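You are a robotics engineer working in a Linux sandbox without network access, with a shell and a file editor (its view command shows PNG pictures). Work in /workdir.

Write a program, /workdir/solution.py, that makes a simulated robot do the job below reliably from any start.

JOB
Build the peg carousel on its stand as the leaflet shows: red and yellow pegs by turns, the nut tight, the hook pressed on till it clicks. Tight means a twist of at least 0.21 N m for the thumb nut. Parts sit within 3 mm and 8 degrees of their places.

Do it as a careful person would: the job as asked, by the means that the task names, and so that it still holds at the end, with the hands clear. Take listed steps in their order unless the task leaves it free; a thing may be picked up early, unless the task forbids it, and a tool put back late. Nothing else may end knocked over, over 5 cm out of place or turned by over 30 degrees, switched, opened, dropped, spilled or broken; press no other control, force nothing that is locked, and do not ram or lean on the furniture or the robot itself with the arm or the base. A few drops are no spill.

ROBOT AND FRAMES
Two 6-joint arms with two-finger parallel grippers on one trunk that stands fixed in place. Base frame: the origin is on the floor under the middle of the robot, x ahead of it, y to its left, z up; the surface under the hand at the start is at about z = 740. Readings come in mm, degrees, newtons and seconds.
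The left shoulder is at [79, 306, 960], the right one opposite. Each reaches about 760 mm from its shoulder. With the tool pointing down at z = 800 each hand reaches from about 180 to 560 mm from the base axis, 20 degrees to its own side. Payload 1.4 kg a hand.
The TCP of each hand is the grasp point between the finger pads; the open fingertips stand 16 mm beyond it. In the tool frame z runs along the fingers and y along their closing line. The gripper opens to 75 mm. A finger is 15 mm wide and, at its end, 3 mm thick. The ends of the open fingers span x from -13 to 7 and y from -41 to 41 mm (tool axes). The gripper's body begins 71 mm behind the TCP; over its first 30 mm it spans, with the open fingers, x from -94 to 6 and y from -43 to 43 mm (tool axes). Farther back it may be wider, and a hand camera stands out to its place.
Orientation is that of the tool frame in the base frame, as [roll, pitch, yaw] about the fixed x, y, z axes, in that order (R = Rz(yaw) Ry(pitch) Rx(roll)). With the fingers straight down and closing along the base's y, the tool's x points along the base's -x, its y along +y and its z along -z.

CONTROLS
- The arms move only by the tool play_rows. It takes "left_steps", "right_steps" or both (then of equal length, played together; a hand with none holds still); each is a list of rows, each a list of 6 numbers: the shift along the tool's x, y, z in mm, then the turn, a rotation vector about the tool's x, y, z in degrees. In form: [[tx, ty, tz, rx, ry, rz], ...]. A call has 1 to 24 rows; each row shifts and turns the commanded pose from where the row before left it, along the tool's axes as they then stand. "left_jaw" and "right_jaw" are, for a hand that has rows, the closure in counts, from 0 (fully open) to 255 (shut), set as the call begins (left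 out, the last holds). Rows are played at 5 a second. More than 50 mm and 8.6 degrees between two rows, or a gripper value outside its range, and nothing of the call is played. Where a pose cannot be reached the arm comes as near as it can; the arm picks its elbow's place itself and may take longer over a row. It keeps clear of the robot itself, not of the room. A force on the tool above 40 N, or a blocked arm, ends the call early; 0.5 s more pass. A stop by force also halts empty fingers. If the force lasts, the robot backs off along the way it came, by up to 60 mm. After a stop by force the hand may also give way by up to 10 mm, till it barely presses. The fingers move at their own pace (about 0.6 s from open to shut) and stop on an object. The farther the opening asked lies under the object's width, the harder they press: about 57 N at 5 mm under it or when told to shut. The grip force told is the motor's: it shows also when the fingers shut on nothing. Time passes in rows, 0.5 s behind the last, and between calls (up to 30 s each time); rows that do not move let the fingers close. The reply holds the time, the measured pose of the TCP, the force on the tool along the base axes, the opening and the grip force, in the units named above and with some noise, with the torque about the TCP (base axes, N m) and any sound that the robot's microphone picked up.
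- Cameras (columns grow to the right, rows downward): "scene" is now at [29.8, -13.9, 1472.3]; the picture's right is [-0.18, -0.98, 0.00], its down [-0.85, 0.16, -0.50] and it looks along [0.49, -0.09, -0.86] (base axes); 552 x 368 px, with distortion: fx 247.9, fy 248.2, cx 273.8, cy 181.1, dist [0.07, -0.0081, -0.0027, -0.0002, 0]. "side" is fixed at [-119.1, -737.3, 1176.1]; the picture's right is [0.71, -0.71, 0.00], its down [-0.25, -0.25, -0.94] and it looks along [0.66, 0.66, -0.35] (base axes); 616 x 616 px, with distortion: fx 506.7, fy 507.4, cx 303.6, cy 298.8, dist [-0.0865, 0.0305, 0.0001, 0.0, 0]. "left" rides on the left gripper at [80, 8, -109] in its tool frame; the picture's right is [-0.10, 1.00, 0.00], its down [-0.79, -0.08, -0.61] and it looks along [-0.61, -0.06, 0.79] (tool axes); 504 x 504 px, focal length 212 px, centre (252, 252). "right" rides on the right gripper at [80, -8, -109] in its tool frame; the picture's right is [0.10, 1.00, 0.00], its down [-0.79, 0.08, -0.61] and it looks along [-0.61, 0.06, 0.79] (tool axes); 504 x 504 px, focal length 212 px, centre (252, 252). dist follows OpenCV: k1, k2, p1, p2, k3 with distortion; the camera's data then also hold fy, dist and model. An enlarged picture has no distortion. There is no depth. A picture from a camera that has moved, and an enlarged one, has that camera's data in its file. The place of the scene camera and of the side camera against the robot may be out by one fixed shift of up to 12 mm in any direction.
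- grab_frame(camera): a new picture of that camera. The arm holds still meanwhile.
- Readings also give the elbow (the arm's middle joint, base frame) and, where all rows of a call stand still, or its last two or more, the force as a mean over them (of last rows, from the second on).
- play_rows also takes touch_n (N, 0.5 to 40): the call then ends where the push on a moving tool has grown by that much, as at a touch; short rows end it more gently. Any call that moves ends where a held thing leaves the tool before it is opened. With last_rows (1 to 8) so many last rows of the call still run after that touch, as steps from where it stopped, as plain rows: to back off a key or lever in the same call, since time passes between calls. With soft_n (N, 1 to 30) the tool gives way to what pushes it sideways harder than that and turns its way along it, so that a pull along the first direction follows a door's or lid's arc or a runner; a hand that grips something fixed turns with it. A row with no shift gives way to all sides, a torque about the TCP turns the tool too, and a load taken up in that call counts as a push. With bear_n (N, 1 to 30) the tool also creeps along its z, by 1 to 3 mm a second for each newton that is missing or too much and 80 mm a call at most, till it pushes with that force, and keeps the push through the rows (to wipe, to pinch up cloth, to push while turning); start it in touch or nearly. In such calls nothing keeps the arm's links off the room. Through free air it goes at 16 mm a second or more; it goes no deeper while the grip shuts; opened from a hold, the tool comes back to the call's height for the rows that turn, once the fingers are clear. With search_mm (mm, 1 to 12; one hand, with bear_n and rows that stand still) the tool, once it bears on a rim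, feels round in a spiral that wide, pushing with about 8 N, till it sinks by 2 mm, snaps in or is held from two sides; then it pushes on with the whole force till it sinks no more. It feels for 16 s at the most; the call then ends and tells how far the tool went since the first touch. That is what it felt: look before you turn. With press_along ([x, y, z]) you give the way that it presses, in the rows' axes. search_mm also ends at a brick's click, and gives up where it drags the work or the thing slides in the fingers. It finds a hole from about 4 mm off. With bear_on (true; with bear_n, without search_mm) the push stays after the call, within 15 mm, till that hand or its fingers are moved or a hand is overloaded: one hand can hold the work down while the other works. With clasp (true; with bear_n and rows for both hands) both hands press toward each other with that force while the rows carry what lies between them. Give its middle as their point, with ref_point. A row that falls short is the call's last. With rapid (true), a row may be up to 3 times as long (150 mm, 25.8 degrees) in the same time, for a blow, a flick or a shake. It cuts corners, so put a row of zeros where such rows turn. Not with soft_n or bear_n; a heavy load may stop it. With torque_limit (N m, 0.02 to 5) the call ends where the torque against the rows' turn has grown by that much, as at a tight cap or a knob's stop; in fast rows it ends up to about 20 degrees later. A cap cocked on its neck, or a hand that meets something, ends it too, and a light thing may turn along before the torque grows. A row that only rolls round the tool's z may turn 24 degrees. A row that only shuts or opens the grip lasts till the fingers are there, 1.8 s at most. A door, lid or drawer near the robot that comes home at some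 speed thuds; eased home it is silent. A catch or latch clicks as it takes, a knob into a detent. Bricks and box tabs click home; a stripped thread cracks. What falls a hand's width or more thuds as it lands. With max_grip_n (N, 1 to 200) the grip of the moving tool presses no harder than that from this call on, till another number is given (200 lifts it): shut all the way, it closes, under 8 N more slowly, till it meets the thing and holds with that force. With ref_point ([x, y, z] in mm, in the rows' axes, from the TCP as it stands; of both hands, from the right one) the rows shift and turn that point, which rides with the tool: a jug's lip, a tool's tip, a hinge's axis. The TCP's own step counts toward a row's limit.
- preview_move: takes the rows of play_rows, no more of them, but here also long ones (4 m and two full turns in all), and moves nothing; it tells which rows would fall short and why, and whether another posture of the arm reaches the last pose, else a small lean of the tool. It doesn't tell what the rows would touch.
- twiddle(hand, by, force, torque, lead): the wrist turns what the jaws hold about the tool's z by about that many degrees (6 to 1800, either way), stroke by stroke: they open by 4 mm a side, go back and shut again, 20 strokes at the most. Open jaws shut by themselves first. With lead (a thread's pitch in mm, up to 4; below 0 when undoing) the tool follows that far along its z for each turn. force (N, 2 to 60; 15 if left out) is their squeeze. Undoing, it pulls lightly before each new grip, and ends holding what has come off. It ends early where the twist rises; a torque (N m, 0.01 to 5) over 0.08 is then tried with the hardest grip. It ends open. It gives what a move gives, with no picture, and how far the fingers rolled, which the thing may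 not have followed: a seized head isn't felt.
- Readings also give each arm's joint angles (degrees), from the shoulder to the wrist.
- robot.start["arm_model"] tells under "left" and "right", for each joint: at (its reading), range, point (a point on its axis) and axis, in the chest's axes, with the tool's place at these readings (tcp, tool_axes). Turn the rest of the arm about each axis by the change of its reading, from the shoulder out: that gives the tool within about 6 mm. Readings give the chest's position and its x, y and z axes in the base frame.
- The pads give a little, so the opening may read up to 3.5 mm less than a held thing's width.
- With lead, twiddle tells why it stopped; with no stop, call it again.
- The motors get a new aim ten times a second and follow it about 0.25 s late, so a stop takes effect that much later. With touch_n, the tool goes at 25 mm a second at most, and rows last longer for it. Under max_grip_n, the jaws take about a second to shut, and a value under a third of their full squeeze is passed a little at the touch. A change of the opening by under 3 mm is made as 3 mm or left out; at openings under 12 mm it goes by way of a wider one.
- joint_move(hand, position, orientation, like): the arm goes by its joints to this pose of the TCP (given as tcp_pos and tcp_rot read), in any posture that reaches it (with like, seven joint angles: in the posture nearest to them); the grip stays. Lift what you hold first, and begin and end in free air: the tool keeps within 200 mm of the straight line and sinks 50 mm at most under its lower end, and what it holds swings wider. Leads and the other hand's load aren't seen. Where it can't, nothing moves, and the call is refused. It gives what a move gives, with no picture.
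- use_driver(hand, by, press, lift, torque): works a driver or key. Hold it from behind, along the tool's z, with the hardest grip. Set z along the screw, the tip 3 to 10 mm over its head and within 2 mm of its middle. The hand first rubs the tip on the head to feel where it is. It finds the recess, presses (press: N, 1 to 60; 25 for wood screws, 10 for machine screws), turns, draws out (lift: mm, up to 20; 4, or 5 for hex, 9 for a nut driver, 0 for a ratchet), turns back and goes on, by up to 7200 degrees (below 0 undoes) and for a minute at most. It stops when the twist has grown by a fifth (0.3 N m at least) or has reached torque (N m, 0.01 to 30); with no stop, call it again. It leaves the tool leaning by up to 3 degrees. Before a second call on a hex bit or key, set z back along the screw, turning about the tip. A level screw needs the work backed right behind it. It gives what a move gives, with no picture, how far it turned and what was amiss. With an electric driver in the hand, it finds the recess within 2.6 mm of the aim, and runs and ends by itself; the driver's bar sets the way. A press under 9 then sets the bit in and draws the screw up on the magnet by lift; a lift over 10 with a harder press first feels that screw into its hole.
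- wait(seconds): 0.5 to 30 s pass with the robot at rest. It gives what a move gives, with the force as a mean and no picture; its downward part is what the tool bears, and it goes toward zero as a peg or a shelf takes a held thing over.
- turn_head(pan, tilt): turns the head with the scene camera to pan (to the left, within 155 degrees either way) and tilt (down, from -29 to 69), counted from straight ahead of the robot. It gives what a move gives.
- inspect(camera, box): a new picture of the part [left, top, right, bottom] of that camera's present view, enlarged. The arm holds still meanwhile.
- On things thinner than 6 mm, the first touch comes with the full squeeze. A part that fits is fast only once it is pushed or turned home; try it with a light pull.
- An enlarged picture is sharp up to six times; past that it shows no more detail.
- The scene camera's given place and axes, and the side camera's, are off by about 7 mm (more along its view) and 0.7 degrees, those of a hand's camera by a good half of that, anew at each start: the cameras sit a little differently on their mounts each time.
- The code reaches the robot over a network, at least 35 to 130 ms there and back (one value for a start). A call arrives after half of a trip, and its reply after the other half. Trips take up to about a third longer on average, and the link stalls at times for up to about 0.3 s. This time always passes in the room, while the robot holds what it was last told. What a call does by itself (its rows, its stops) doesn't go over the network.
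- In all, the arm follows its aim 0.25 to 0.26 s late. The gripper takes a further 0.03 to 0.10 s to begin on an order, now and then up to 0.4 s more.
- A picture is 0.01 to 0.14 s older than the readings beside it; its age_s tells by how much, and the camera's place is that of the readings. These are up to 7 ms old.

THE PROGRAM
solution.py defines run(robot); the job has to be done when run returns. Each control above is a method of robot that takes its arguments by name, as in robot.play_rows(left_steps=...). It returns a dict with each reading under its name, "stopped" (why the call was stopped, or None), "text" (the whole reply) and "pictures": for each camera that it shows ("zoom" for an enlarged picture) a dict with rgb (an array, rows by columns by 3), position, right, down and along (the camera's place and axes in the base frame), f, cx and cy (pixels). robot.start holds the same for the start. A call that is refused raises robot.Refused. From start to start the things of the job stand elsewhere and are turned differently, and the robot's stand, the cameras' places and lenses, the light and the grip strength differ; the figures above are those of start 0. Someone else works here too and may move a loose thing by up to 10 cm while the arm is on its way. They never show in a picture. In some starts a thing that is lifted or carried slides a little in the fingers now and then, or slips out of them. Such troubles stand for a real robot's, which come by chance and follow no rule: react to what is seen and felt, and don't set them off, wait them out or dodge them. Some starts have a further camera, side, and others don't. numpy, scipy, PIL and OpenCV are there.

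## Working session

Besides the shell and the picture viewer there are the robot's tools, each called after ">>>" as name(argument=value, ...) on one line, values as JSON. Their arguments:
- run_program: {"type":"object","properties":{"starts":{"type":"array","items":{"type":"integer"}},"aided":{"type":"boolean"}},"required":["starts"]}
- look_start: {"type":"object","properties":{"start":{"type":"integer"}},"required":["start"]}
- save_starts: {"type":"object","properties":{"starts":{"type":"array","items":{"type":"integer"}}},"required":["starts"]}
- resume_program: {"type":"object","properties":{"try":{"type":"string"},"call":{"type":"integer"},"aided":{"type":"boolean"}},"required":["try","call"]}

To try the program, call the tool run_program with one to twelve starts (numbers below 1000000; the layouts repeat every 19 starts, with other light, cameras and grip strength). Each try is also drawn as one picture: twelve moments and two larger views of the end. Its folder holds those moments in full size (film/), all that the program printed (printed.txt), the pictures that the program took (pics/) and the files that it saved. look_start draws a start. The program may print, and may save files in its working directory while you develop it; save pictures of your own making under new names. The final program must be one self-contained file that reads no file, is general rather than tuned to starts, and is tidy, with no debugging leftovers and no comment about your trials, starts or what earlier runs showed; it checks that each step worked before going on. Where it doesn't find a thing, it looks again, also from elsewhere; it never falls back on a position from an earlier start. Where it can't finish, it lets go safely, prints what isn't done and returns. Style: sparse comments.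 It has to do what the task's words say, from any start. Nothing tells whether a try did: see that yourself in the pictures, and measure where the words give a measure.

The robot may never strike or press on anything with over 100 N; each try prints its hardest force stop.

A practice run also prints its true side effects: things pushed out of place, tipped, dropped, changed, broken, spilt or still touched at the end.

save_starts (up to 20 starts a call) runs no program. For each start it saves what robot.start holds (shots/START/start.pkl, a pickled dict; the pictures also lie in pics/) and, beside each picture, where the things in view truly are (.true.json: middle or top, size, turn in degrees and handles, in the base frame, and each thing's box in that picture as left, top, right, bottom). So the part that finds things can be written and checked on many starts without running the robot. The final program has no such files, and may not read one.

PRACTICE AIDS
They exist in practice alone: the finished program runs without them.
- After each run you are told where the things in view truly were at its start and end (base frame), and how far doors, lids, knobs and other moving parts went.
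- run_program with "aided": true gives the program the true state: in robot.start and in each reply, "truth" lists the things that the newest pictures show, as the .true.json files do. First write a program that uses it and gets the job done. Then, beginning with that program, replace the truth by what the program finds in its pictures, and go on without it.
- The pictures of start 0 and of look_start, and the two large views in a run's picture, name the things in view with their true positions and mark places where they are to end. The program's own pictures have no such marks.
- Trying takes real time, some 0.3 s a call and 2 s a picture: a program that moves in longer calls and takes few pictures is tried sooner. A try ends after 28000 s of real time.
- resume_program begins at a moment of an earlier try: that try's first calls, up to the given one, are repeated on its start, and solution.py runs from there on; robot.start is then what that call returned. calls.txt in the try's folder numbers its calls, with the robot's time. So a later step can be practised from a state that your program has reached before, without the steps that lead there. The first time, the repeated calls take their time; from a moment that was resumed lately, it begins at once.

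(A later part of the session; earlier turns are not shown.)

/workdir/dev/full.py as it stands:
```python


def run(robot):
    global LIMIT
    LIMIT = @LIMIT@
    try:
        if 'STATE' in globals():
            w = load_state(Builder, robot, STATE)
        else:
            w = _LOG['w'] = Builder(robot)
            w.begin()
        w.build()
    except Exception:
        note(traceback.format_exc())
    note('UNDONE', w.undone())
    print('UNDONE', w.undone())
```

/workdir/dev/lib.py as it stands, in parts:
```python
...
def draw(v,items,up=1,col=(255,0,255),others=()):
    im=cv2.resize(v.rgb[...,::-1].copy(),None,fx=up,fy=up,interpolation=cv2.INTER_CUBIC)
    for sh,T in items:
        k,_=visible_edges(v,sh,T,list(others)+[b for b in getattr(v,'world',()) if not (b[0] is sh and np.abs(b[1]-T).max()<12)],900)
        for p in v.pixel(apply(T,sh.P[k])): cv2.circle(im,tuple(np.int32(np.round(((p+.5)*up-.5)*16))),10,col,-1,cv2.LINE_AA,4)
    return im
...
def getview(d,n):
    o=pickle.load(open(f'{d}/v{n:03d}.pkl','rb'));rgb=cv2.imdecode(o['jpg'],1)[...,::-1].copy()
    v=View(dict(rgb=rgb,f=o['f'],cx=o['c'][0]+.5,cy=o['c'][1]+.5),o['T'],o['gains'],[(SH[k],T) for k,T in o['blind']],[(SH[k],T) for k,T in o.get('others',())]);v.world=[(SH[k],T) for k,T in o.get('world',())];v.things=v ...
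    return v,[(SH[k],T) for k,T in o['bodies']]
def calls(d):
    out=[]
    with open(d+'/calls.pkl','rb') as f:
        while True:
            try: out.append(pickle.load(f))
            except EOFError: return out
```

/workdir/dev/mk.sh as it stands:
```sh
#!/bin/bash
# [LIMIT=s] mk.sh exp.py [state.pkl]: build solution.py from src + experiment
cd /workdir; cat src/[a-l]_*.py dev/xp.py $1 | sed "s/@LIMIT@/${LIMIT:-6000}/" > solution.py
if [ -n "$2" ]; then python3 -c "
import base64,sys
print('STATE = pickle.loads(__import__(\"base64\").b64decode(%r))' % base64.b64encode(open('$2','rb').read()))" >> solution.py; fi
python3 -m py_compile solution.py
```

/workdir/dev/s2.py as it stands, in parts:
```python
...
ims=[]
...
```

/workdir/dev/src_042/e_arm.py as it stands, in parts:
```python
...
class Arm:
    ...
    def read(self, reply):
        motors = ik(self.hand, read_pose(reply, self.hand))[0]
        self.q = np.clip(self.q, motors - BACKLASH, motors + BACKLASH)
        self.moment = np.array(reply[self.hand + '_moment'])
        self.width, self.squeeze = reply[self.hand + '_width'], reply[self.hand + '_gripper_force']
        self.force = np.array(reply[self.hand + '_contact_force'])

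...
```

>>> resume_program(try="042_start147", call=64)

```text
start 147: the program ran to its end; ended at 825 s after 389 calls; force stops 0; side effects: none; picture: runs/043_start147/film.png
truly, at the start (base frame, mm): carousel arm middle [425.0, 216.0, 763.0], turned -90.0 degrees; carousel arm middle [499.0, 263.0, 760.0], turned 111.0 degrees; carousel arm middle [566.0, 76.0, 755.0], turned -21.0 degrees; carousel arm middle [563.0, 216.0, 763.0], turned -90.0 degrees; carousel arm middle [609.0, 216.0, 763.0], turned -90.0 degrees; carousel arm middle [711.0, 178.0, 759.0], turned -109.0 degrees; hub cover middle [675.0, -337.0, 757.0], turned 167.0 degrees; red hanging peg middle [504.0, -163.0, 781.0], turned 48.0 degrees; red hanging peg middle [535.0, -319.0, 781.0], turned -147.0 degrees; red hanging peg middle [505.0, -370.0, 787.0], turned -90.0 degrees; yellow hanging peg middle [460.0, -256.0, 781.0], turned 106.0 degrees; yellow hanging peg middle [376.0, -322.0, 758.0], turned -180.0 degrees; yellow hanging peg middle [464.0, -359.0, 781.0], turned -103.0 degrees; thumb nut middle [643.0, -216.0, 754.0], turned -58.0 degrees; swivel hook middle [628.0, -156.0, 756.0], turned -153.0 degrees
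truly, at the end (base frame, mm): carousel arm middle [561.0, 28.0, 811.0], turned 89.0 degrees; carousel arm middle [628.0, -90.0, 811.0], turned -30.0 degrees; carousel arm middle [628.0, -11.0, 811.0], turned 30.0 degrees; carousel arm middle [560.0, -129.0, 811.0], turned -90.0 degrees; carousel arm middle [492.0, -90.0, 811.0], turned -150.0 degrees; carousel arm middle [727.0, 174.0, 751.0], turned -103.0 degrees; hub cover middle [675.0, -337.0, 757.0], turned 167.0 degrees; red hanging peg middle [504.0, -163.0, 781.0], turned 48.0 degrees; red hanging peg middle [535.0, -319.0, 781.0], turned -147.0 degrees; red hanging peg middle [505.0, -370.0, 787.0], turned -90.0 degrees; yellow hanging peg middle [460.0, -256.0, 781.0], turned 106.0 degrees; yellow hanging peg middle [421.0, 92.0, 758.0], turned -15.0 degrees; yellow hanging peg middle [464.0, -359.0, 781.0], turned -103.0 degrees; thumb nut middle [643.0, -216.0, 754.0], turned -58.0 degrees; swivel hook middle [628.0, -156.0, 757.0], turned -153.0 degrees; carousel hub middle [560.0, -51.0, 828.0], turned -90.0 degrees
UNDONE ['1 x arm not in place', '3 x red not in place', '3 x yellow not in place', '1 x cover not in place', '1 x nut not in place', '1 x hook not in place']
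```

```bash
cd /workdir && grep -v -E "travel|STATE|shows|board|scene" runs/043_start147/out.txt | cut -c1-170 | sed -n 1,45p; echo ...;  grep -E "plan arm|TROUBLE|replan|slide" runs/043_start147/out.txt | cut -c1-140 | tail -32
```

```text
64 119s plan arm [149. 224.   9.]  left pass 6.0 cpu 0.5 
69 138s in sight 1.00 
70 138s look left sup 0.94 0.94 n 319 tries 0 doubt 7 [-1.09  1.44 -1.65  0.24 -0.11 -0.23]  [v001]
71 138s examine arm mean 0.76 sup 0.67 36 [  2.2    3.9    0.87 -24.67 -70.5    5.34]  [v002]
71 138s replan 25.2 74.9 inf [0. 0. 0.] 
71 138s plan arm [151. 228.  10.]  left take inf cpu 0.0 
71 138s plan arm [151. 228.  10.]  left take inf cpu 0.0 
71 138s plan arm [151. 228.  10.]  left take 6.8 cpu 0.0 
73 148s in sight 1.00 
74 148s look left sup 0.86 0.86 n 157 tries 0 doubt 5 [-1.3   0.35 -0.94  0.01  0.1  -0.  ]  [v003]
75 148s examine arm mean 0.62 sup 0.75 1 [-1.27  1.33 -0.51  4.07  8.7  -1.76]  [v004]
75 148s replan 3.7 9.8 inf [ 0.  0. 30.] 
75 148s plan arm [150. 229.   9.]  left pass 6.3 cpu 0.5 
77 157s in sight 1.00 
78 157s look left sup 0.94 0.94 n 354 tries 0 doubt 4 [ 0.37  0.04 -0.09  0.1  -0.2  -0.14]  [v005]
79 157s examine arm mean 0.96 sup 0.85 1 [ 0.31 -1.11 -0.46  0.52  2.27  0.14]  [v006]
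79 157s replan 1.7 2.3 0.06892554483990807 [ 0.  0. 30.] 
79 157s plan arm [150. 228.   9.]  left pass 7.6 cpu 0.5 
80 160s in sight 0.97 
81 160s look left sup 0.93 0.93 n 351 tries 0 doubt 2 [ 0.07  0.13 -0.26  0.04 -0.02 -0.01]  [v007]
82 160s examine arm mean 0.96 sup 0.85 1 [ 0.11 -0.14  0.25  0.12  0.19  0.13]  [v008]
97 174s at 3.6 [ 1.19  0.07  2.85  0.07  0.17 -0.07] [ 6.  -0.5  0.4] 
98 176s TROUBLE the fingers do not get round a arm  
113 184s hub [ 0.35 -0.09  0.   -0.   -0.    0.19] [  0.98   1.21 171.  ] 
113 184s survey [('cover', [116.0, -288.0, 7.0], 0), ('hook', [68.0, -106.0, 8.0], 0), ('red', [-56.0, -113.0, 32.0], 0), ('red', [-55.0, -321.0, 37.0], 1), ('red', [-25.
113 184s plan arm [-135.  266.   15.]  left fit 4.2 cpu 5.1 
113 184s plan arm [  6. 126.   7.]  left fit 3.4 cpu 1.2 
115 221s in sight 0.00 
117 225s look left sup 0.89 0.89 n 330 tries 0 doubt 5 [-0.47  0.61 -0.52  0.11  0.01 -0.14]  [v010]
118 225s examine arm mean 0.04 sup 0.27 3 [-0.75 -8.11  0.91 -0.11  3.38 -2.05]  [v011]
118 225s in sight 0.00 
120 233s look left sup 0.88 0.88 n 612 tries 0 doubt 4 [-0.56 -0.45 -1.26  0.04  0.08 -0.08]  [v012]
121 233s examine arm mean 0.86 sup 0.90 0 [ 0.43  0.31 -0.48  0.11 -0.28 -0.  ]  [v013]
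124 240s look left sup 0.84 0.84 n 473 tries 0 doubt 4 [ 0.04  0.8  -0.03  0.16 -0.11 -0.  ]  [v014]
128 245s at 0.6 [ 0.11  0.66 -0.07 -0.1   0.07  0.04] [-3.8  0.7  1.8] 
129 245s refit arm [  0.84   0.   104.  ] [-0.05  0.41 -0.8   0.48  0.6  -0.07]  [v015]
130 247s grip width 11.1 of 12.0 [ 3.11  0.26  1.91 -0.59 -1.16  0.33] 
131 249s lift [-0.47  0.58 -1.51  0.13  0.08  0.09] [ 0.4 -0.3 -2.2] 
132 250s lift [-1.27  0.95 -3.22  0.25  0.35  0.08] [ 1.7 -1.4 -3.2] 
133 250s held arm ['0.58', '0.70'] [ 6.03  0.21  1.96  0.59  0.34 -1.19] 0.70 1.0  [v016]
133 250s plan arm held  left fit 1.5 cpu 0.0 
135 254s held arm ['0.67', '0.71'] [-0.48 -0.19  1.41 -0.07  3.    0.32] 0.67 1.0  [v017]
137 256s look left sup 0.87 0.87 n 501 tries 0 doubt 4 [-0.28  0.76 -0.5   0.19 -0.23 -0.1 ]  [v018]
137 256s watch right 1.7 1.7 [ 0.43  0.82 -0.38] 280.0 [ 0.82 -0.52 -0.23] 
140 264s look right sup 0.85 0.85 n 591 tries 0 doubt 5 [ 0.57 -0.93  0.16  0.04 -0.23 -0.08]  [v019]
...
98 176s TROUBLE the fingers do not get round a arm  
113 184s plan arm [-135.  266.   15.]  left fit 4.2 cpu 5.1 
113 184s plan arm [  6. 126.   7.]  left fit 3.4 cpu 1.2 
133 250s plan arm held  left fit 1.5 cpu 0.0 
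153 280s plan arm held  left stop 4.3 cpu 1.0 
161 299s plan arm [-138.  -45.    7.]  right fit 2.5 cpu 2.0 
182 345s plan arm held  right fit 1.1 cpu 0.0 
205 375s plan arm [-135.  266.   15.]  left take 4.9 cpu 3.5 
205 375s plan arm [-63. 312.  14.]  left take 4.6 cpu 4.4 
205 375s plan arm [  2. 266.  15.]  left take 5.2 cpu 2.4 
205 375s plan arm [ 48. 266.  15.]  left take 5.2 cpu 0.5 
205 375s plan arm [152. 227.   9.]  left pass 12.8 cpu 0.5 
227 424s plan arm held  left stop 6.0 cpu 0.9 
233 436s plan arm [-137.   28.    7.]  right fit 3.9 cpu 4.6 
233 436s plan arm [-135.  266.   15.]  left take 4.9 cpu 2.5 
233 436s plan arm [  2. 266.  15.]  left take 5.0 cpu 2.3 
233 436s plan arm [ 48. 266.  15.]  left take 5.2 cpu 0.4 
233 436s plan arm [152. 227.   9.]  left pass 12.9 cpu 0.6 
255 501s plan arm held  right fit 2.6 cpu 0.4 
278 535s plan arm [-135.  266.   15.]  left fit 2.0 cpu 0.9 
294 568s plan arm held  left fit 1.5 cpu 0.0 
321 604s plan arm [  2. 266.  15.]  left stop 3.8 cpu 3.0 
321 604s plan arm [ 48. 266.  15.]  left take 5.2 cpu 0.3 
321 604s plan arm [152. 227.   9.]  left pass 9.9 cpu 0.5 
342 643s plan arm held  left stop 3.6 cpu 0.5 
348 655s plan arm [-144.  -54.    7.]  right fit 1.3 cpu 1.2 
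363 688s plan arm held  right fit 0.9 cpu 0.0 
391 719s plan arm [ 48. 266.  15.]  left take 5.1 cpu 0.4 
391 719s plan arm [152. 227.   9.]  left pass 5.5 cpu 0.5 
409 751s plan arm held  left stop 3.1 cpu 0.8 
415 762s plan arm [-143.    3.    7.]  right fit 0.3 cpu 1.4 
434 801s plan arm held  right fit 0.1 cpu 0.0 
```

```bash
cd /workdir && export OMP_NUM_THREADS=1 && cat > dev/w4.py <<'E'
exec(open('/workdir/dev/lib.py').read())
d=sys.argv[1];ims=[]
for n in map(int,sys.argv[2:]):
    v,b=getview(d,n);ims.append(cv2.resize(draw(v,b),(500,500)))
while len(ims)%3: ims.append(ims[0]*0)
cv2.imwrite('/tmp/m.png',np.vstack([np.hstack(ims[i:i+3]) for i in range(0,len(ims),3)]))
E
python3 dev/w4.py runs/043_start147 2 4 6 8 5 7; grep -n "def settle" -A28 src/e_arm.py; python3 - <<'E'
exec(open('/workdir/dev/lib.py').read())
for c in calls('runs/043_start147'):
    if 82<c['n']<99 and 'left_tcp_pos' in c['r']: print(c['n'],c['name'],len(c['k'].get('left_steps',[])),np.round(c['r']['left_tcp_pos'],1),c['r']['left_contact_force'],c['r']['left_width'],np.round(c['r']['left_joint angles']))
E
```

```text
151:    def settle(self, T, point=(0, 0, 0), near=(0.5, 0.5, 0.7), lean=0.8, tries=10):
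152-        """Bring a point of the tool to where it is at pose T. Returns the error left, in tolerances (outward, across, up)."""
153-        out = self.outward(T)
154-        scale = block_diag(np.array([out, np.cross(EZ, out), EZ]) / np.c_[list(near)], np.eye(3) / lean)
155-        for n in range(tries + 1):
156-            error = scale @ offset_from(T, self.tool(), point)
157-            if np.abs(error).max() < 1 or n == tries:
158-                return np.abs(error).max()
159-            if n == 6 and np.abs(error).max() > 3:
160-                self.rig.relax()
161-            J = scale @ self.rates(self.q, point)
162-            turn = np.linalg.solve(J.T @ J + np.eye(6) * 0.5, J.T @ error)
163-            self.follow([self.q + turn * min(1, 3 / np.abs(turn).max())], trust=0.8)
164-
165-    def jaw(self, opening, force=200):
166-        """Set the fingers. As they let go the aim goes slack, so that friction keeps the arm where it is."""
167-        counts = int(np.clip(round(255 * (1 - opening / 75)), 0, 255))
168-        aim = self.q + self.lag.mean(0) if opening and self.squeeze > 2 else ik(self.hand, self.aim)[0]
169-        self.play([aim], max_grip_n=force, **{self.hand + '_jaw': counts})
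170-        for _ in range(3):
171-            if abs(self.width - opening) > 3 and self.squeeze < min(0.5 * force, 4):
172-                self.rig.call('wait', seconds=0.5)
173-
174-
175-class Rig:
176-    """The robot, with its latest readings."""
177-
178-    def __init__(self, robot):
179-        self.robot, self.reply, self.kit, self.clicks = robot, robot.start, np.eye(4), 0
83 play_rows 1 [644.1 156.  805.6] [-1.9, 0.6, 1.1] 48.9 [12. 60.  0. 61. 21. 82.  0.]
84 play_rows 3 [661.  149.3 791.6] [-11.5, 3.4, 1.0] 48.9 [12. 66.  0. 51. 24. 82.  0.]
85 play_rows 6 [678.6 140.1 772.5] [-1.5, 1.4, 0.6] 48.9 [12. 76.  0. 37. 29. 82.  1.]
86 play_rows 1 [678.5 140.  771.5] [-2.7, 1.3, 1.6] 48.9 [12. 76.  0. 37. 29. 82.  1.]
87 play_rows 1 [678.9 139.9 771. ] [-2.6, 0.5, 1.6] 48.9 [12. 76.  0. 37. 29. 82.  1.]
88 play_rows 1 [680.  142.7 770.9] [2.5, -0.6, 2.9] 48.9 [12. 76.  0. 37. 28. 82.  1.]
89 play_rows 1 [680.1 143.  771. ] [1.2, -0.3, 2.0] 48.9 [12. 76.  0. 37. 29. 82.  1.]
90 play_rows 1 [679.6 141.1 771.5] [9.7, -2.1, 0.4] 48.9 [12. 76.  0. 37. 29. 82.  1.]
91 play_rows 1 [679.5 141.9 770.3] [-2.3, 0.1, 3.7] 48.9 [12. 76.  0. 38. 28. 82.  1.]
92 play_rows 1 [680.2 143.3 770.9] [3.8, -1.8, 1.1] 48.9 [12. 76.  0. 38. 28. 82.  1.]
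93 play_rows 1 [672.7 141.3 766.7] [-9.8, 3.0, 1.8] 48.9 [12. 76.  0. 37. 30. 82.  1.]
94 play_rows 1 [678.3 141.5 767.7] [-10.1, 1.7, 0.9] 48.9 [12. 76.  0. 37. 29. 82.  1.]
95 play_rows 1 [676.7 140.5 768.1] [-1.1, 0.3, -1.9] 48.9 [12. 76.  0. 37. 29. 82.  1.]
96 play_rows 1 [679.5 140.2 771.7] [-7.0, 1.6, -0.2] 48.9 [12. 76.  0. 36. 30. 82.  1.]
97 play_rows 1 [679.  140.3 772.1] [6.0, -0.5, 0.4] 48.9 [12. 77.  0. 35. 30. 82.  1.]
98 play_rows 7 [646.6 159.1 808. ] [7.3, -1.2, -0.5] 48.9 [11. 61.  0. 58. 24. 81.  0.]
```

View /tmp/m.png

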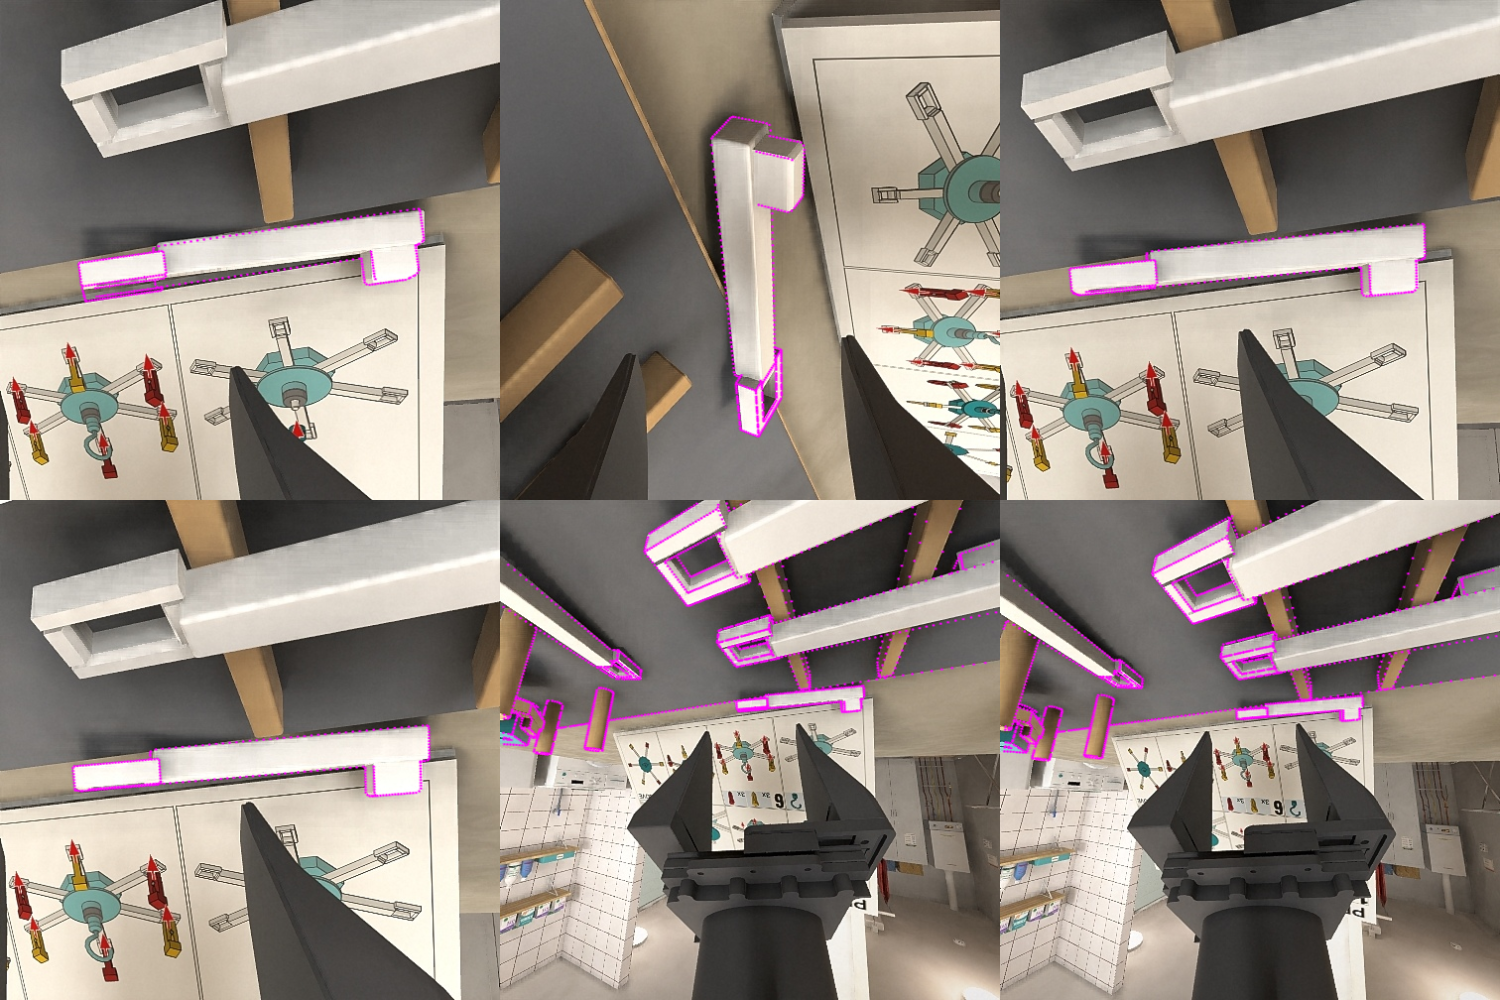

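```bash
cd /workdir && for f in runs/03[79]_*/out.txt runs/042_*/out.txt; do awk -v f=$f '$3=="at"{n++; if($4>2.0) print f, $0}' $f; done | cut -c1-130; cat runs/03[79]_*/out.txt runs/042_*/out.txt | awk '$3=="at"{n++}END{print n}'; LIMIT=700 dev/mk.sh dev/full.py runs/042_start147/state0430.pkl
```

```text
runs/042_start126/out.txt 645 1159s at 4.8 [ 2.47 -0.56  3.83 -0.39 -2.37 -0.04] [ 8.5 -1.2 -0.6] 
runs/042_start126/out.txt 677 1199s at 3.7 [ 3.05 -0.32  3.   -0.13 -1.24 -0.01] [ 5.2 -1.4 -0.8] 
runs/042_start126/out.txt 714 1248s at 3.4 [ 2.57 -0.07  2.75 -0.17 -2.24 -0.08] [-4.9  1.1  1.5] 
runs/042_start126/out.txt 753 1297s at 5.1 [ 3.35 -0.29  4.04 -0.01 -1.34 -0.03] [ 0.7 -0.4  0.4] 
runs/042_start126/out.txt 789 1341s at 2.6 [ 2.39 -0.6   2.11 -0.1  -1.67 -0.15] [-0.8  0.3  0.1] 
runs/042_start129/out.txt 461 826s at 3.6 [ 2.12  0.83  2.85  0.47 -1.74  0.17] [10.3  3.1 -0.8] 
runs/042_start129/out.txt 496 872s at 2.9 [ 1.96 -1.63  2.31  0.5  -1.03  0.  ] [2.3 0.4 0.1] 
runs/042_start147/out.txt 820 1553s at 5.9 [ 4.8  -0.21  4.68  0.09 -2.47 -0.2 ] [ 2.8 -0.4  0. ] 
477
```

>>> resume_program(try="042_start147", call=430)

```text
start 147: the program ran to its end; ended at 914 s after 79 calls; force stops 0; side effects: none; picture: runs/044_start147/film.png
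truly, at the start (base frame, mm): carousel arm middle [425.0, 216.0, 763.0], turned -90.0 degrees; carousel arm middle [499.0, 263.0, 760.0], turned 111.0 degrees; carousel arm middle [566.0, 76.0, 755.0], turned -21.0 degrees; carousel arm middle [563.0, 216.0, 763.0], turned -90.0 degrees; carousel arm middle [609.0, 216.0, 763.0], turned -90.0 degrees; carousel arm middle [711.0, 178.0, 759.0], turned -109.0 degrees; hub cover middle [675.0, -337.0, 757.0], turned 167.0 degrees; red hanging peg middle [504.0, -163.0, 781.0], turned 48.0 degrees; red hanging peg middle [535.0, -319.0, 781.0], turned -147.0 degrees; red hanging peg middle [505.0, -370.0, 787.0], turned -90.0 degrees; yellow hanging peg middle [460.0, -256.0, 781.0], turned 106.0 degrees; yellow hanging peg middle [376.0, -322.0, 758.0], turned -180.0 degrees; yellow hanging peg middle [464.0, -359.0, 781.0], turned -103.0 degrees; thumb nut middle [643.0, -216.0, 754.0], turned -58.0 degrees; swivel hook middle [628.0, -156.0, 756.0], turned -153.0 degrees
truly, at the end (base frame, mm): carousel arm middle [628.0, -89.0, 811.0], turned -30.0 degrees; carousel arm middle [561.0, 29.0, 811.0], turned 90.0 degrees; carousel arm middle [19.0, 165.0, 57.0], turned -6.0 degrees; carousel arm middle [560.0, -128.0, 811.0], turned -90.0 degrees; carousel arm middle [495.0, -87.0, 814.0], turned -151.0 degrees; carousel arm middle [493.0, -11.0, 811.0], turned 150.0 degrees; hub cover middle [675.0, -337.0, 757.0], turned 167.0 degrees; red hanging peg middle [504.0, -163.0, 781.0], turned 48.0 degrees; red hanging peg middle [535.0, -319.0, 781.0], turned -147.0 degrees; red hanging peg middle [505.0, -370.0, 787.0], turned -90.0 degrees; yellow hanging peg middle [460.0, -256.0, 781.0], turned 106.0 degrees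; yellow hanging peg middle [422.0, 92.0, 758.0], turned -18.0 degrees; yellow hanging peg middle [464.0, -359.0, 781.0], turned -103.0 degrees; thumb nut middle [643.0, -216.0, 754.0], turned -58.0 degrees; swivel hook middle [628.0, -156.0, 757.0], turned -153.0 degrees; carousel hub middle [561.0, -50.0, 828.0], turned -90.0 degrees
UNDONE ['3 x red not in place', '3 x yellow not in place', '1 x cover not in place', '1 x nut not in place', '1 x hook not in place']
```

```bash
cd /workdir && grep -v -E "shows|board|scene" runs/044_start147/out.txt | cut -c1-175 | sed -n 1,75p
```

```text
430 770s STATE 430 real 581 
430 770s plan arm [169. 224.  -0.]  left pass 6.7 cpu 0.7 
431 774s travel left 36 -24.1 [-15.  58.  73.  -4.  -5.  -9.] 
433 783s in sight 0.65 
434 783s look left sup 0.73 0.73 n 319 tries 0 doubt 4 [-0.22 -0.95  0.28 -0.13 -0.11 -0.19]  [v001]
435 783s examine arm mean 0.78 sup 0.77 0 [ 0.66 -0.29 -0.2   0.41  1.41  1.54]  [v002]
438 791s at 0.8 [ 0.85  0.23  0.4   0.11 -0.28 -0.07] [-9.   1.5  1.8] 
439 791s refit arm [  0.68   0.2  142.  ] [-0.08 -0.32 -0.24 -0.44 -0.28  0.13]  [v003]
440 793s grip width 27.5 of 29.0 [ 1.1   0.47  0.46  0.65 -0.07 -0.29] 
441 794s lift [-1.38  0.86 -4.11  0.27  0.83  0.  ] [ 9.  -3.2 -3.2] 
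442 797s lift [-1.69  0.04 -8.02  0.26  0.82 -0.06] [-0.7  0.2 -2.6] 
443 797s held arm ['0.72'] [ 0.31  0.06 -0.78 -0.11  0.53 -0.08] 0.72 1.0  [v004]
443 797s plan arm held  left pass 4.0 cpu 0.7 
443 797s travel left 29 -47.2 [-46.  27. 127. -18.  10. 104.] 
446 805s look left sup 0.67 0.67 n 738 tries 4 doubt 4 [-1.39  1.63 -2.05  0.24 -0.01 -0.06]  [v005]
447 805s held arm ['0.78'] [ 0.18 -0.04 -0.22 -0.12  0.18 -0.1 ] 0.78 1.0  [v006]
448 808s travel right 24 -70.7 [ -2.  48.  78.  78. -55.  91.] 
451 814s look right sup 0.74 0.74 n 1168 tries 0 doubt 4 [ 1.02 -0.58 -0.79 -0.57 -0.62  0.15]  [v007]
452 814s offer 0.82 [-1.4   0.92 -0.24  0.53  0.82 -0.93]  [v008]
455 817s offer 0.74 [-0.48 -0.25 -0.39  0.08  0.07 -0.16]  [v009]
458 821s grip width 11.1 of 12.0 [-0.6  -0.22  0.1   0.09  0.05 -0.19] 
460 825s travel left 48 -72.0 [ 95. -10. 105.  80.   0.   0.] 
464 836s held arm ['0.77'] [ 0.15 -0.06 -0.09 -0.11 -0.13 -0.4 ] 0.77 1.0  [v010]
464 836s plan arm held  right pass 2.5 cpu 0.4 
464 836s travel right 22 -44.4 [  5.  46. 115. -60. -66.  94.] 
466 842s look right sup 0.85 0.85 n 944 tries 0 doubt 4 [ 1.26 -0.75 -1.07 -0.12  0.06  0.06]  [v011]
467 842s held arm ['0.72'] [ 0.25 -0.09 -0.2  -0.06 -0.08 -0.01] 0.72 1.0  [v012]
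468 844s travel left 47 -0.7 [-17.  51. 109. -74.  77.  73.] 
471 855s look left sup 0.65 0.65 n 773 tries 4 doubt 4 [-1.64 -0.33 -1.16  0.17  0.39 -0.1 ]  [v013]
472 855s offer 0.76 [-0.44  0.66 -0.95 -0.11  0.5   0.48]  [v014]
475 859s offer 0.59 [-0.07 -0.17 -0.01 -0.01  0.13  0.15]  [v015]
479 864s grip width 11.1 of 12.0 [-0.02  0.27 -0.65 -0.14 -0.37 -0.03] 
481 868s travel right 32 -72.0 [-95. -10. 105.  80.   0.   0.] 
484 876s held arm ['0.64', '0.39'] [-1.    0.11 -0.07  0.04  0.28 -0.48] 0.64 1.0  [v016]
484 876s plan arm held  left fit 0.3 cpu 0.0 
484 876s travel left 25 -1.5 [-37.  32. 112. -24.  -6.  -5.] 
487 883s held arm ['0.49', '0.67', '0.57'] [-10.66  -0.07   4.57   0.47  -5.58   0.41] 0.67 1.0  [v017]
489 886s look left sup 0.66 0.66 n 1030 tries 4 doubt 4 [-0.74  0.39 -0.33  0.04 -0.31 -0.14]  [v018]
489 886s watch right 2.6 1.7 [ 0.58  0.69 -0.43] 280.0 [ 0.84 -0.53 -0.1 ] 
489 886s travel right 27 -54.3 [  2.  32. 104.  20. -56.  33.] 
492 894s look right sup 0.78 0.78 n 636 tries 0 doubt 4 [ 0.71 -0.43 -0.23 -0.19 -0.17 -0.06]  [v019]
494 894s anchor 0.62 [ 0.18  0.03  0.    0.   -0.   -0.  ] ('0.72 1.0', array([ 0.32, -0.03,  0.08])) ('0.53 1.0', array([0.61, 0.  , 0.12])) 
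494 894s held arm ['0.43', '0.56', '0.43'] [10.2  -0.36 -5.17  0.94  5.25 -2.25] 0.70 1.0 0.43 1.0  [v020] [v021]
504 907s anchor 0.78 [-0.13  0.08 -0.01  0.   -0.   -0.13] ('0.83 1.0', array([-0.27,  0.05, -0.31])) ('0.72 1.0', array([-0.84,  0.59, -1.23])) 
504 907s held arm ['0.58', '0.51'] [-1.51  0.26  0.27  0.13 -1.26 -0.06] 0.78 1.0 0.38 1.0  [v022] [v023]
504 907s enter ('arm', 150) left 0.7 q2 112 [ 0.81 -0.59] [-0.38  0.55 -0.78] [-2.29  0.89 -1.66] [-0.88  0.05  0.55 -0.1   0.13 -0.1 ] [0.1 0.9 2.3] 
505 910s down [ 1.   -1.32  1.01 -0.32 -0.27  0.02] [-4.2  3.9  2.5] 
509 914s anchor 0.71 [ 0.17  0.04  0.01  0.   -0.    0.19] ('0.82 1.0', array([0.3 , 0.09, 0.16])) ('0.59 1.0', array([ 0.92, -0.26,  0.77])) 
509 914s sits ('arm', 150) 0.69 [-0.3  -0.21 -0.81 -0.22 -0.07  0.18]  [v024] [v025]
509 914s STATE 509 real 762 
509 914s Traceback (most recent call last):
  File "solution.py", line 3350, in run
    w.build()
    ~~~~~~~^^
  File "solution.py", line 3214, in build
    save_state(self)  #DBG
    ~~~~~~~~~~^^^^^^
  File "solution.py", line 3311, in save_state
    raise TimeoutError
TimeoutError
 
509 914s UNDONE ['3 x red not in place', '3 x yellow not in place', '1 x cover not in place', '1 x nut not in place', '1 x hook not in place'] 
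```

View /workdir/runs/044_start147/film.png

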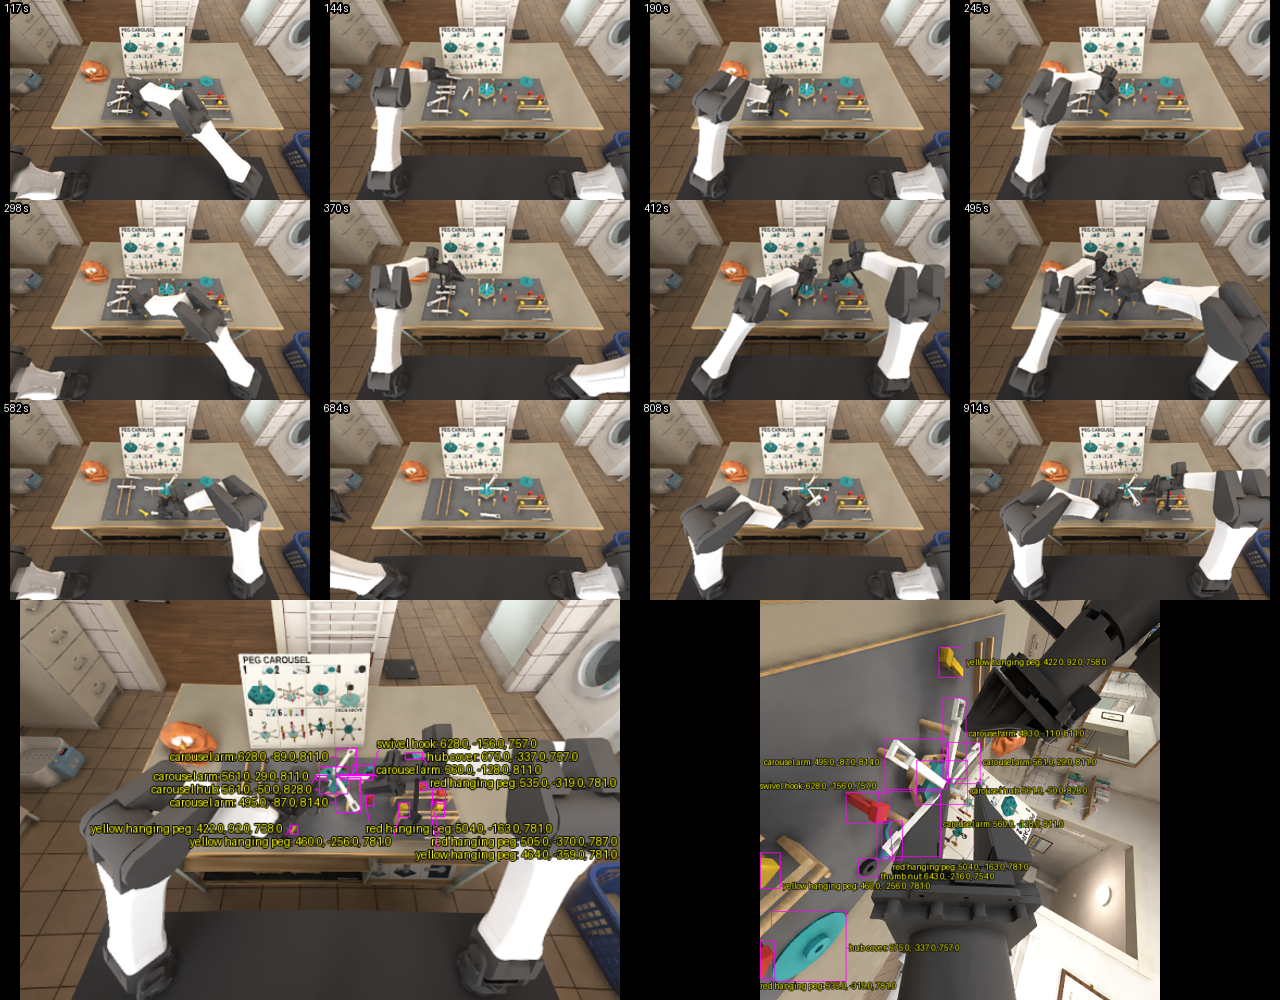

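```bash
cd /workdir && dev/final.sh && python3 -m pyflakes solution.py 2>&1 | head; sed -n 1,30p solution.py; grep -v '#DBG$' src/k_fasten.py | sed 's/^#FIN//'
```

```text
3207 solution.py
python3.13: No module named pyflakes
"""Builds the peg carousel: six arms, the cover, the thumb nut, the hook, then red and yellow pegs by turns.

The head finds the stand and the parts. The hands' cameras, fitted to the stand's edges, tell where the hands truly are.
"""
import contextlib
import copy
import itertools

import cv2
import numpy as np
from scipy.linalg import block_diag
from scipy.ndimage import minimum_filter
from scipy.spatial import ConvexHull
from scipy.spatial.transform import Rotation

HANDS = ('left', 'right')
OTHER = {'left': 'right', 'right': 'left'}
EX, EY, EZ = np.eye(3)


class Trouble(Exception):
    """A step didn't work out."""


# ---------------------------------------------------------------- rigid motions

def rot(axis, deg):
    """Rotation matrix (or a stack of them) about a unit axis."""
    a = np.radians(deg)[..., None, None]
    S = np.cross(np.eye(3), axis)


# ---------------------------------------------------------------- fitting parts

# The point of a part that goes in first, how far it goes in, and how well it has to be aimed.
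MATE = {'arm': (0, 0, -10.4), 'red': (0, 0, -50), 'yellow': (0, 0, -50), 'cover': (0, 0, 0), 'nut': (0, 0, 0), 'hook': (0, 0, 0)}
ENTRY = {'arm': 10.4, 'red': 50.2, 'yellow': 50.2, **{kind: STUD_TOP - z for kind, z in STACK.items()}}
SLACK = {'arm': 0.35, 'red': 0.7, 'yellow': 0.7, 'cover': 0.45, 'nut': 0.45, 'hook': 0.4}
# A part feels for its hole on a line through it: how far out, how high over the rim, and the push outward and up.
SWEEP = np.array([(-2, 2.5, 0, 0), (-2, 1.2, 0, 0), (-2, 0, 0, 0), (-2, -0.8, 0, -1.5), (-2, -0.8, 0.5, -3), (-1.2, -0.8, 1.2, -3.5),
                  (-0.4, -0.8, 1.2, -3.5), (0.4, -0.8, 1.2, -3.5), (1.2, -0.8, 1.2, -3.5), (2, -0.8, 1.2, -3.5)])
DIP = np.array([(0, high, 0, 0) for high in np.linspace(2.5, -7.5, 7)])
# How high over its place a part stays till it is screwed or pressed home.
PROUD = {'nut': 8.7, 'hook': 3.0}
PITCH, TWIST, WRIST_FRICTION = 1.5, 0.33, 0.08


def nut_grip(tilt):
    """A grip high on the nut: fingertips that rub on the cover would feel like a tight nut."""
    R = rot(EY, tilt) @ DOWN
    return pose(R, [0, 0, 4.2 + 6 * abs(R[2, 0])] - R @ [1, 0, TIP])


def angles(first, last):
    return np.linspace(first, last, int(abs(last - first) / 8) + 2)[1:]


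class Fitter(Handler):
    """Fits parts to the carousel, screws the nut down and presses the hook home."""

    def seat(self, place, seat):
        """Where a pose on the ideal carousel lies on the real one. A seat with no place is one in the rack."""
        base = self.socket(place)
        return (base.T @ inv(PLACES['arm'][base.place][0]) if base else self.world.hub if place else STILL) @ seat

    def sight(self, eyes, place, seat):
        """Look at the part in the last of some hands and at its place. Returns the tool's pose for the part to sit there."""
        arm = eyes[-1]
        part = arm.held
        mouth = apply(self.seat(place, seat), MATE[part.kind]) + EZ * ENTRY[part.kind]
        views = self.anchored(eyes, place, np.r_[apply(arm.load(), part.shape.corners), round_about(mouth, 12)], [(part.shape, arm.load())])
        if not self.see_held(arm, views):
            raise Trouble(f'a {part.kind} is not seen in the fingers')
        return self.seat(place, seat) @ arm.grip

    def hover(self, arm, place, seat):
        """Bring the held part over its place, and the other hand to watch. Returns the hands that see it."""
        part, other, T = arm.held, self.other(arm), self.seat(place, seat)
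        self.park(other)
        q, margin = arm.joints(shifted(np.array([T] * 3), np.c_[HOVER[part.kind] + np.array([20, 10, 0])] * EZ) @ arm.grip)
        self.travel(arm, q[np.r_[margin[:2] > 1, True].argmax()])
        self.see_held(arm)
        q, margin = arm.joints(shifted(T, EZ * HOVER[part.kind]) @ arm.grip)
        if margin > 0 and self.room(arm, q[None])[0] > 2:
            arm.line(arm.tool(q))
        self.look(arm)
        mouth = apply(T, MATE[part.kind]) + EZ * ENTRY[part.kind]
        points = np.r_[apply(arm.load(), SKINS[part.shape][::30]), round_about(mouth + 8 * EZ, 5)]
        watched = self.watch(other, points, self.world.bodies(), mouth - (arm.tool() @ arm.mount)[:3, 3])
        return [other, arm][not watched:]

    def lower(self, eyes, place, seat, target, drop):
        """Try the held part in its place, and lower it to the end if it goes in. Returns whether it did, and its height."""
        arm = eyes[-1]
        kind = arm.held.kind

        def off(T):
            return offset_from(arm.tool(), T, apply(inv(arm.grip), MATE[kind]))[:3]

        point, steps, axes = apply(inv(arm.grip), MATE[kind]), DIP if kind in PEGS else SWEEP, np.array([arm.outward(target), EZ])
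        path = shifted(np.array([target] * len(steps)), steps[:, :2] @ axes + ENTRY[kind] * EZ)
        arm.line(path[0], step=4)
        left = arm.settle(path[0], point, near=(0.9, SLACK[kind], 1.2), lean=0.8)
        if left > 6:
            return False, off(target)[2]
        arm.follow([q + arm.lead(q, point, push @ axes) for q, push in zip(arm.joints(path[1:])[0], steps[1:, 2:])], free=False)
        target = self.sight(eyes, place, seat)
        if off(target)[2] > ENTRY[kind] - 2.5 or np.hypot(*off(target)[:2]) > 6:
            return False, off(target)[2]
        arm.line(shifted(target, EZ * (drop if kind in PEGS else -2.0)), step=3, free=False)
        if abs(off(target)[2] - drop) > 2.5:
            target = self.sight(eyes, place, seat)
        return off(target)[2] < PROUD.get(kind, drop) + 4.5 and np.hypot(*off(target)[:2]) < 6, off(target)[2]

    def fit(self, arm, place, seat, drop):
        """Put the held part in its place, let go and see that it sits. Returns False if its grip won't do for that."""
        part, planned = arm.held, self.seat(place, seat) @ arm.grip
        with self.trying(arm, planned):
            eyes = self.hover(arm, place, seat)
            for attempt in range(7):
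                target = self.sight(eyes, place, seat)
                low = shifted(target, EZ * drop)[None]
                cramped = gripper_room(low, arm.width, self.world.fitting_cloud(part))[0] < 0
                if cramped or arm.joints(low)[1] < 0 or gap(planned, target)[1] > 25:
                    self.planner.failed[arm.hand].append(target)
                    arm.line(shifted(arm.tool(), EZ * 12))
                    return False
                search = SLACK[part.kind] * min(attempt // 2, 2) * (rot(EZ, 137.5 * attempt) @ EX)
                entered, high = self.lower(eyes, place, seat, shifted(target, search), drop)
                if entered or self.caught(part.kind, arm.load()):
                    break
                arm.line(shifted(arm.tool(), EZ * (ENTRY[part.kind] + 5 - min(high, ENTRY[part.kind]))), step=2)
            else:
                raise Trouble(f'a {part.kind} does not go in')
            if part.kind == 'hook':
                part.fast = self.press_home(arm)
            elif self.socket(place):
                self.true_up(arm, place, seat, high)
            self.release(arm, shifted(self.seat(place, seat), EZ * high * (part.kind == 'nut')), place)
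            if not self.sits(part, eyes):
                raise Trouble(f'a {part.kind} does not sit')
        return True

    def true_up(self, arm, place, seat, high):
        """Push a peg that is in its eye sideways to its place, as the arm that bears it has play in the hub."""
        base, goal = self.socket(place), shifted(self.world.hub @ seat, EZ * high) @ arm.grip
        point, across = apply(inv(arm.grip), -EZ * (high + 4)), rot(EZ, place[1]) @ EY

        def aside(T):
            return offset_from(arm.tool(), T, point)[:3] @ across

        side = np.sign(aside(goal))
        for _ in range(12):
            if side * aside(goal) < 0.6:
                break
            arm.line(goal, free=False)
        slip = aside(self.seat(place, seat) @ arm.grip)
        base.T = base.T @ pose(rot(EZ, np.degrees(slip / (EYE_RADIUS - SOCKET_RADIUS))))

    def bear(self, arm, point, forces):
        """Bear down with a point of the tool, with each of some forces in turn."""
        lead = arm.lead(arm.q, point, -EZ)
        arm.play([arm.q + lead * f + np.where(lead > 0, arm.lag[1], arm.lag[0]) * np.minimum(np.abs(lead) * f, 1) for f in forces])

    def press_home(self, arm):
        """Press the held hook down. Returns whether it clicked."""
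        point = inv(arm.grip)[:3, 3]
        with contextlib.suppress(Trouble):
            for force in range(6, 34, 3):
                self.bear(arm, point, [force - 2, force - 1, force])
                if self.rig.clicks:
                    break
            self.bear(arm, point, [force * 0.6, force * 0.3, 0])
        return self.rig.clicks > 0

    def best_stroke(self):
        """The hand and grip that turn the nut farthest in one go, with the first and the last angle."""
        yaws, cloud, best = np.arange(-360.0, 360, 5), self.world.cloud(), (-NEVER, None)
        for arm in self.arms.values():
            for tilt in np.arange(-45, 46, 5):
                T = pose(rot(EZ, yaws), apply(self.world.hub, EZ * STACK['nut'])) @ nut_grip(tilt)
                q, margin = arm.joints(T)
                fine = (margin > 5) & (arm.joints(shifted(T, 40 * EZ))[1] > 0) & (self.world.wrist_room(arm.hand, q) > 15)
                if fine.any():
                    fine[fine] = gripper_room(shifted(T[fine], 6 * EZ), 46, cloud) > 3
                for first, last in np.flatnonzero(np.diff(np.r_[0, fine, 0])).reshape(-1, 2):
                    failures = sum(unlike(T[first:last], X).min() < 0.5 for X in self.planner.failed[arm.hand])
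                    worth = min(yaws[last - 1] - yaws[first], 190) - abs(tilt) - 2 * max(50 - q[last - 1, 2], 0) - 40 * failures
                    if last - first > 6:
                        best = max(best, (worth, (arm, nut_grip(tilt), yaws[last - 1], yaws[first])), key=lambda b: b[0])
        if best[1] is None:
            raise Trouble('no hand can turn the nut')
        return best[1]

    def see_nut(self, arm, nut):
        """Find how high the nut is on the stud. Returns whether it was seen."""
        self.look(arm)
        seen = self.refit(nut, [self.zoom(arm, round_about(nut.centre, 20))], spread([1, 1, 3], 1))
        nut.T = pose(None, nut.T[:3, 3])
        return seen

    def grip_nut(self, arm, T, force, sink):
        """Shut the fingers on the nut, anew if that draws the hand too far up or down. Returns whether it worked."""
        aim = T
        for _ in range(7):
            if not any(arm.settle(aim, near=(1.0, 1.0, 0.7), lean=1.0) < most for most in (1.5, 2.5, 3.5)):
                break
            arm.jaw(0, force)
            off = offset_from(arm.tool(), T, ORIGIN)[:3]
            if -sink < off[2] < 2.2 and arm.width > 25:
                return True
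            arm.jaw(46)
            aim = shifted(aim, 0.6 * offset_from(shifted(T, off), aim, ORIGIN)[:3] * [1, 1, 0])
        return False

    def tighten(self, nut):
        """Run the nut down with a light grip, then twist it tight in small steps."""
        arm, grip, first, last = self.best_stroke()

        def at(yaws, sink=0.0):
            return shifted(pose(rot(EZ, yaws), nut.T[:3, 3]) @ grip, np.multiply.outer(-np.asarray(sink), EZ))

        self.park(self.other(arm))
        with self.trying(arm, at(first)):
            arm.jaw(46)
            self.travel(arm, arm.joints(at(first, -30))[0])
            self.see_nut(arm, nut)
            arm.line(at(first), step=5)
            force, before, unseen, stiff = 40, np.inf, 0, False
            for _ in range(60):
                unseen = 0 if self.see_nut(arm, nut) else unseen + 1
                left = nut.T[2, 3] - STACK['nut']
                firm, before = stiff or left < 1.0 or (left < 1.8 and before - left < 0.15), left
                if unseen > 2 or not self.grip_nut(arm, at(first), force if firm else 10, 1.3 + max(left - 1.5, 0)):
                    raise Trouble('the fingers do not get round the nut')
                if firm:
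                    twist, end = self.twist(arm, at, first, last)
                    force = min(force + 10, 80) if twist > 0.12 else force
                else:
                    twist, (stiff, end) = 0, self.spin(arm, at, first, max(last, first - (left - 0.4) / PITCH * 360))
                arm.jaw(46)
                if twist >= TWIST:
                    arm.line(shifted(arm.tool(), 30 * EZ), step=6)
                    for part in self.world.parts:
                        part.fast |= bool(part.place)
                    return
                nut.T = shifted(nut.T, -EZ * min((first - end) / 360 * PITCH, max(left, 0)))
                arm.follow(arm.joints(at(angles(end, first), -1.0))[0])
            raise Trouble('the nut does not get tight')

    def spin(self, arm, at, first, last):
        """Turn the lightly gripped nut in one go. Returns whether it was too stiff for that, and the angle reached."""
        yaws = angles(first, last)
        path = arm.joints(at(yaws, (first - yaws) / 360 * PITCH))[0]
        try:
            arm.follow([q + arm.lead(q, ORIGIN, -2.0 * EZ) for q in path], free=False)
        except Trouble:
            return True, yaws[np.abs(path - arm.q).sum(1).argmin()]
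        return False, last

    def twist(self, arm, at, yaw, last):
        """Turn the gripped nut step by step. Returns the twist that it stood, beyond the wrist's friction, and the angle."""
        felt, most = [0.0, 0.0], 0.0
        while yaw > last + 3 and most < TWIST and most - max(felt[-4:]) < 0.08:
            yaw = max(yaw - (10 if max(felt[-2:]) < 0.1 and len(felt) > 4 else 3.5), last)
            try:
                arm.follow([arm.joints(at(yaw))[0]], free=False)
            except Trouble:
                return max(most, 0.15), yaw
            felt.append(arm.moment[2] - WRIST_FRICTION)
            most = max(most, np.mean(felt[-3:]))
        return most, yaw
```

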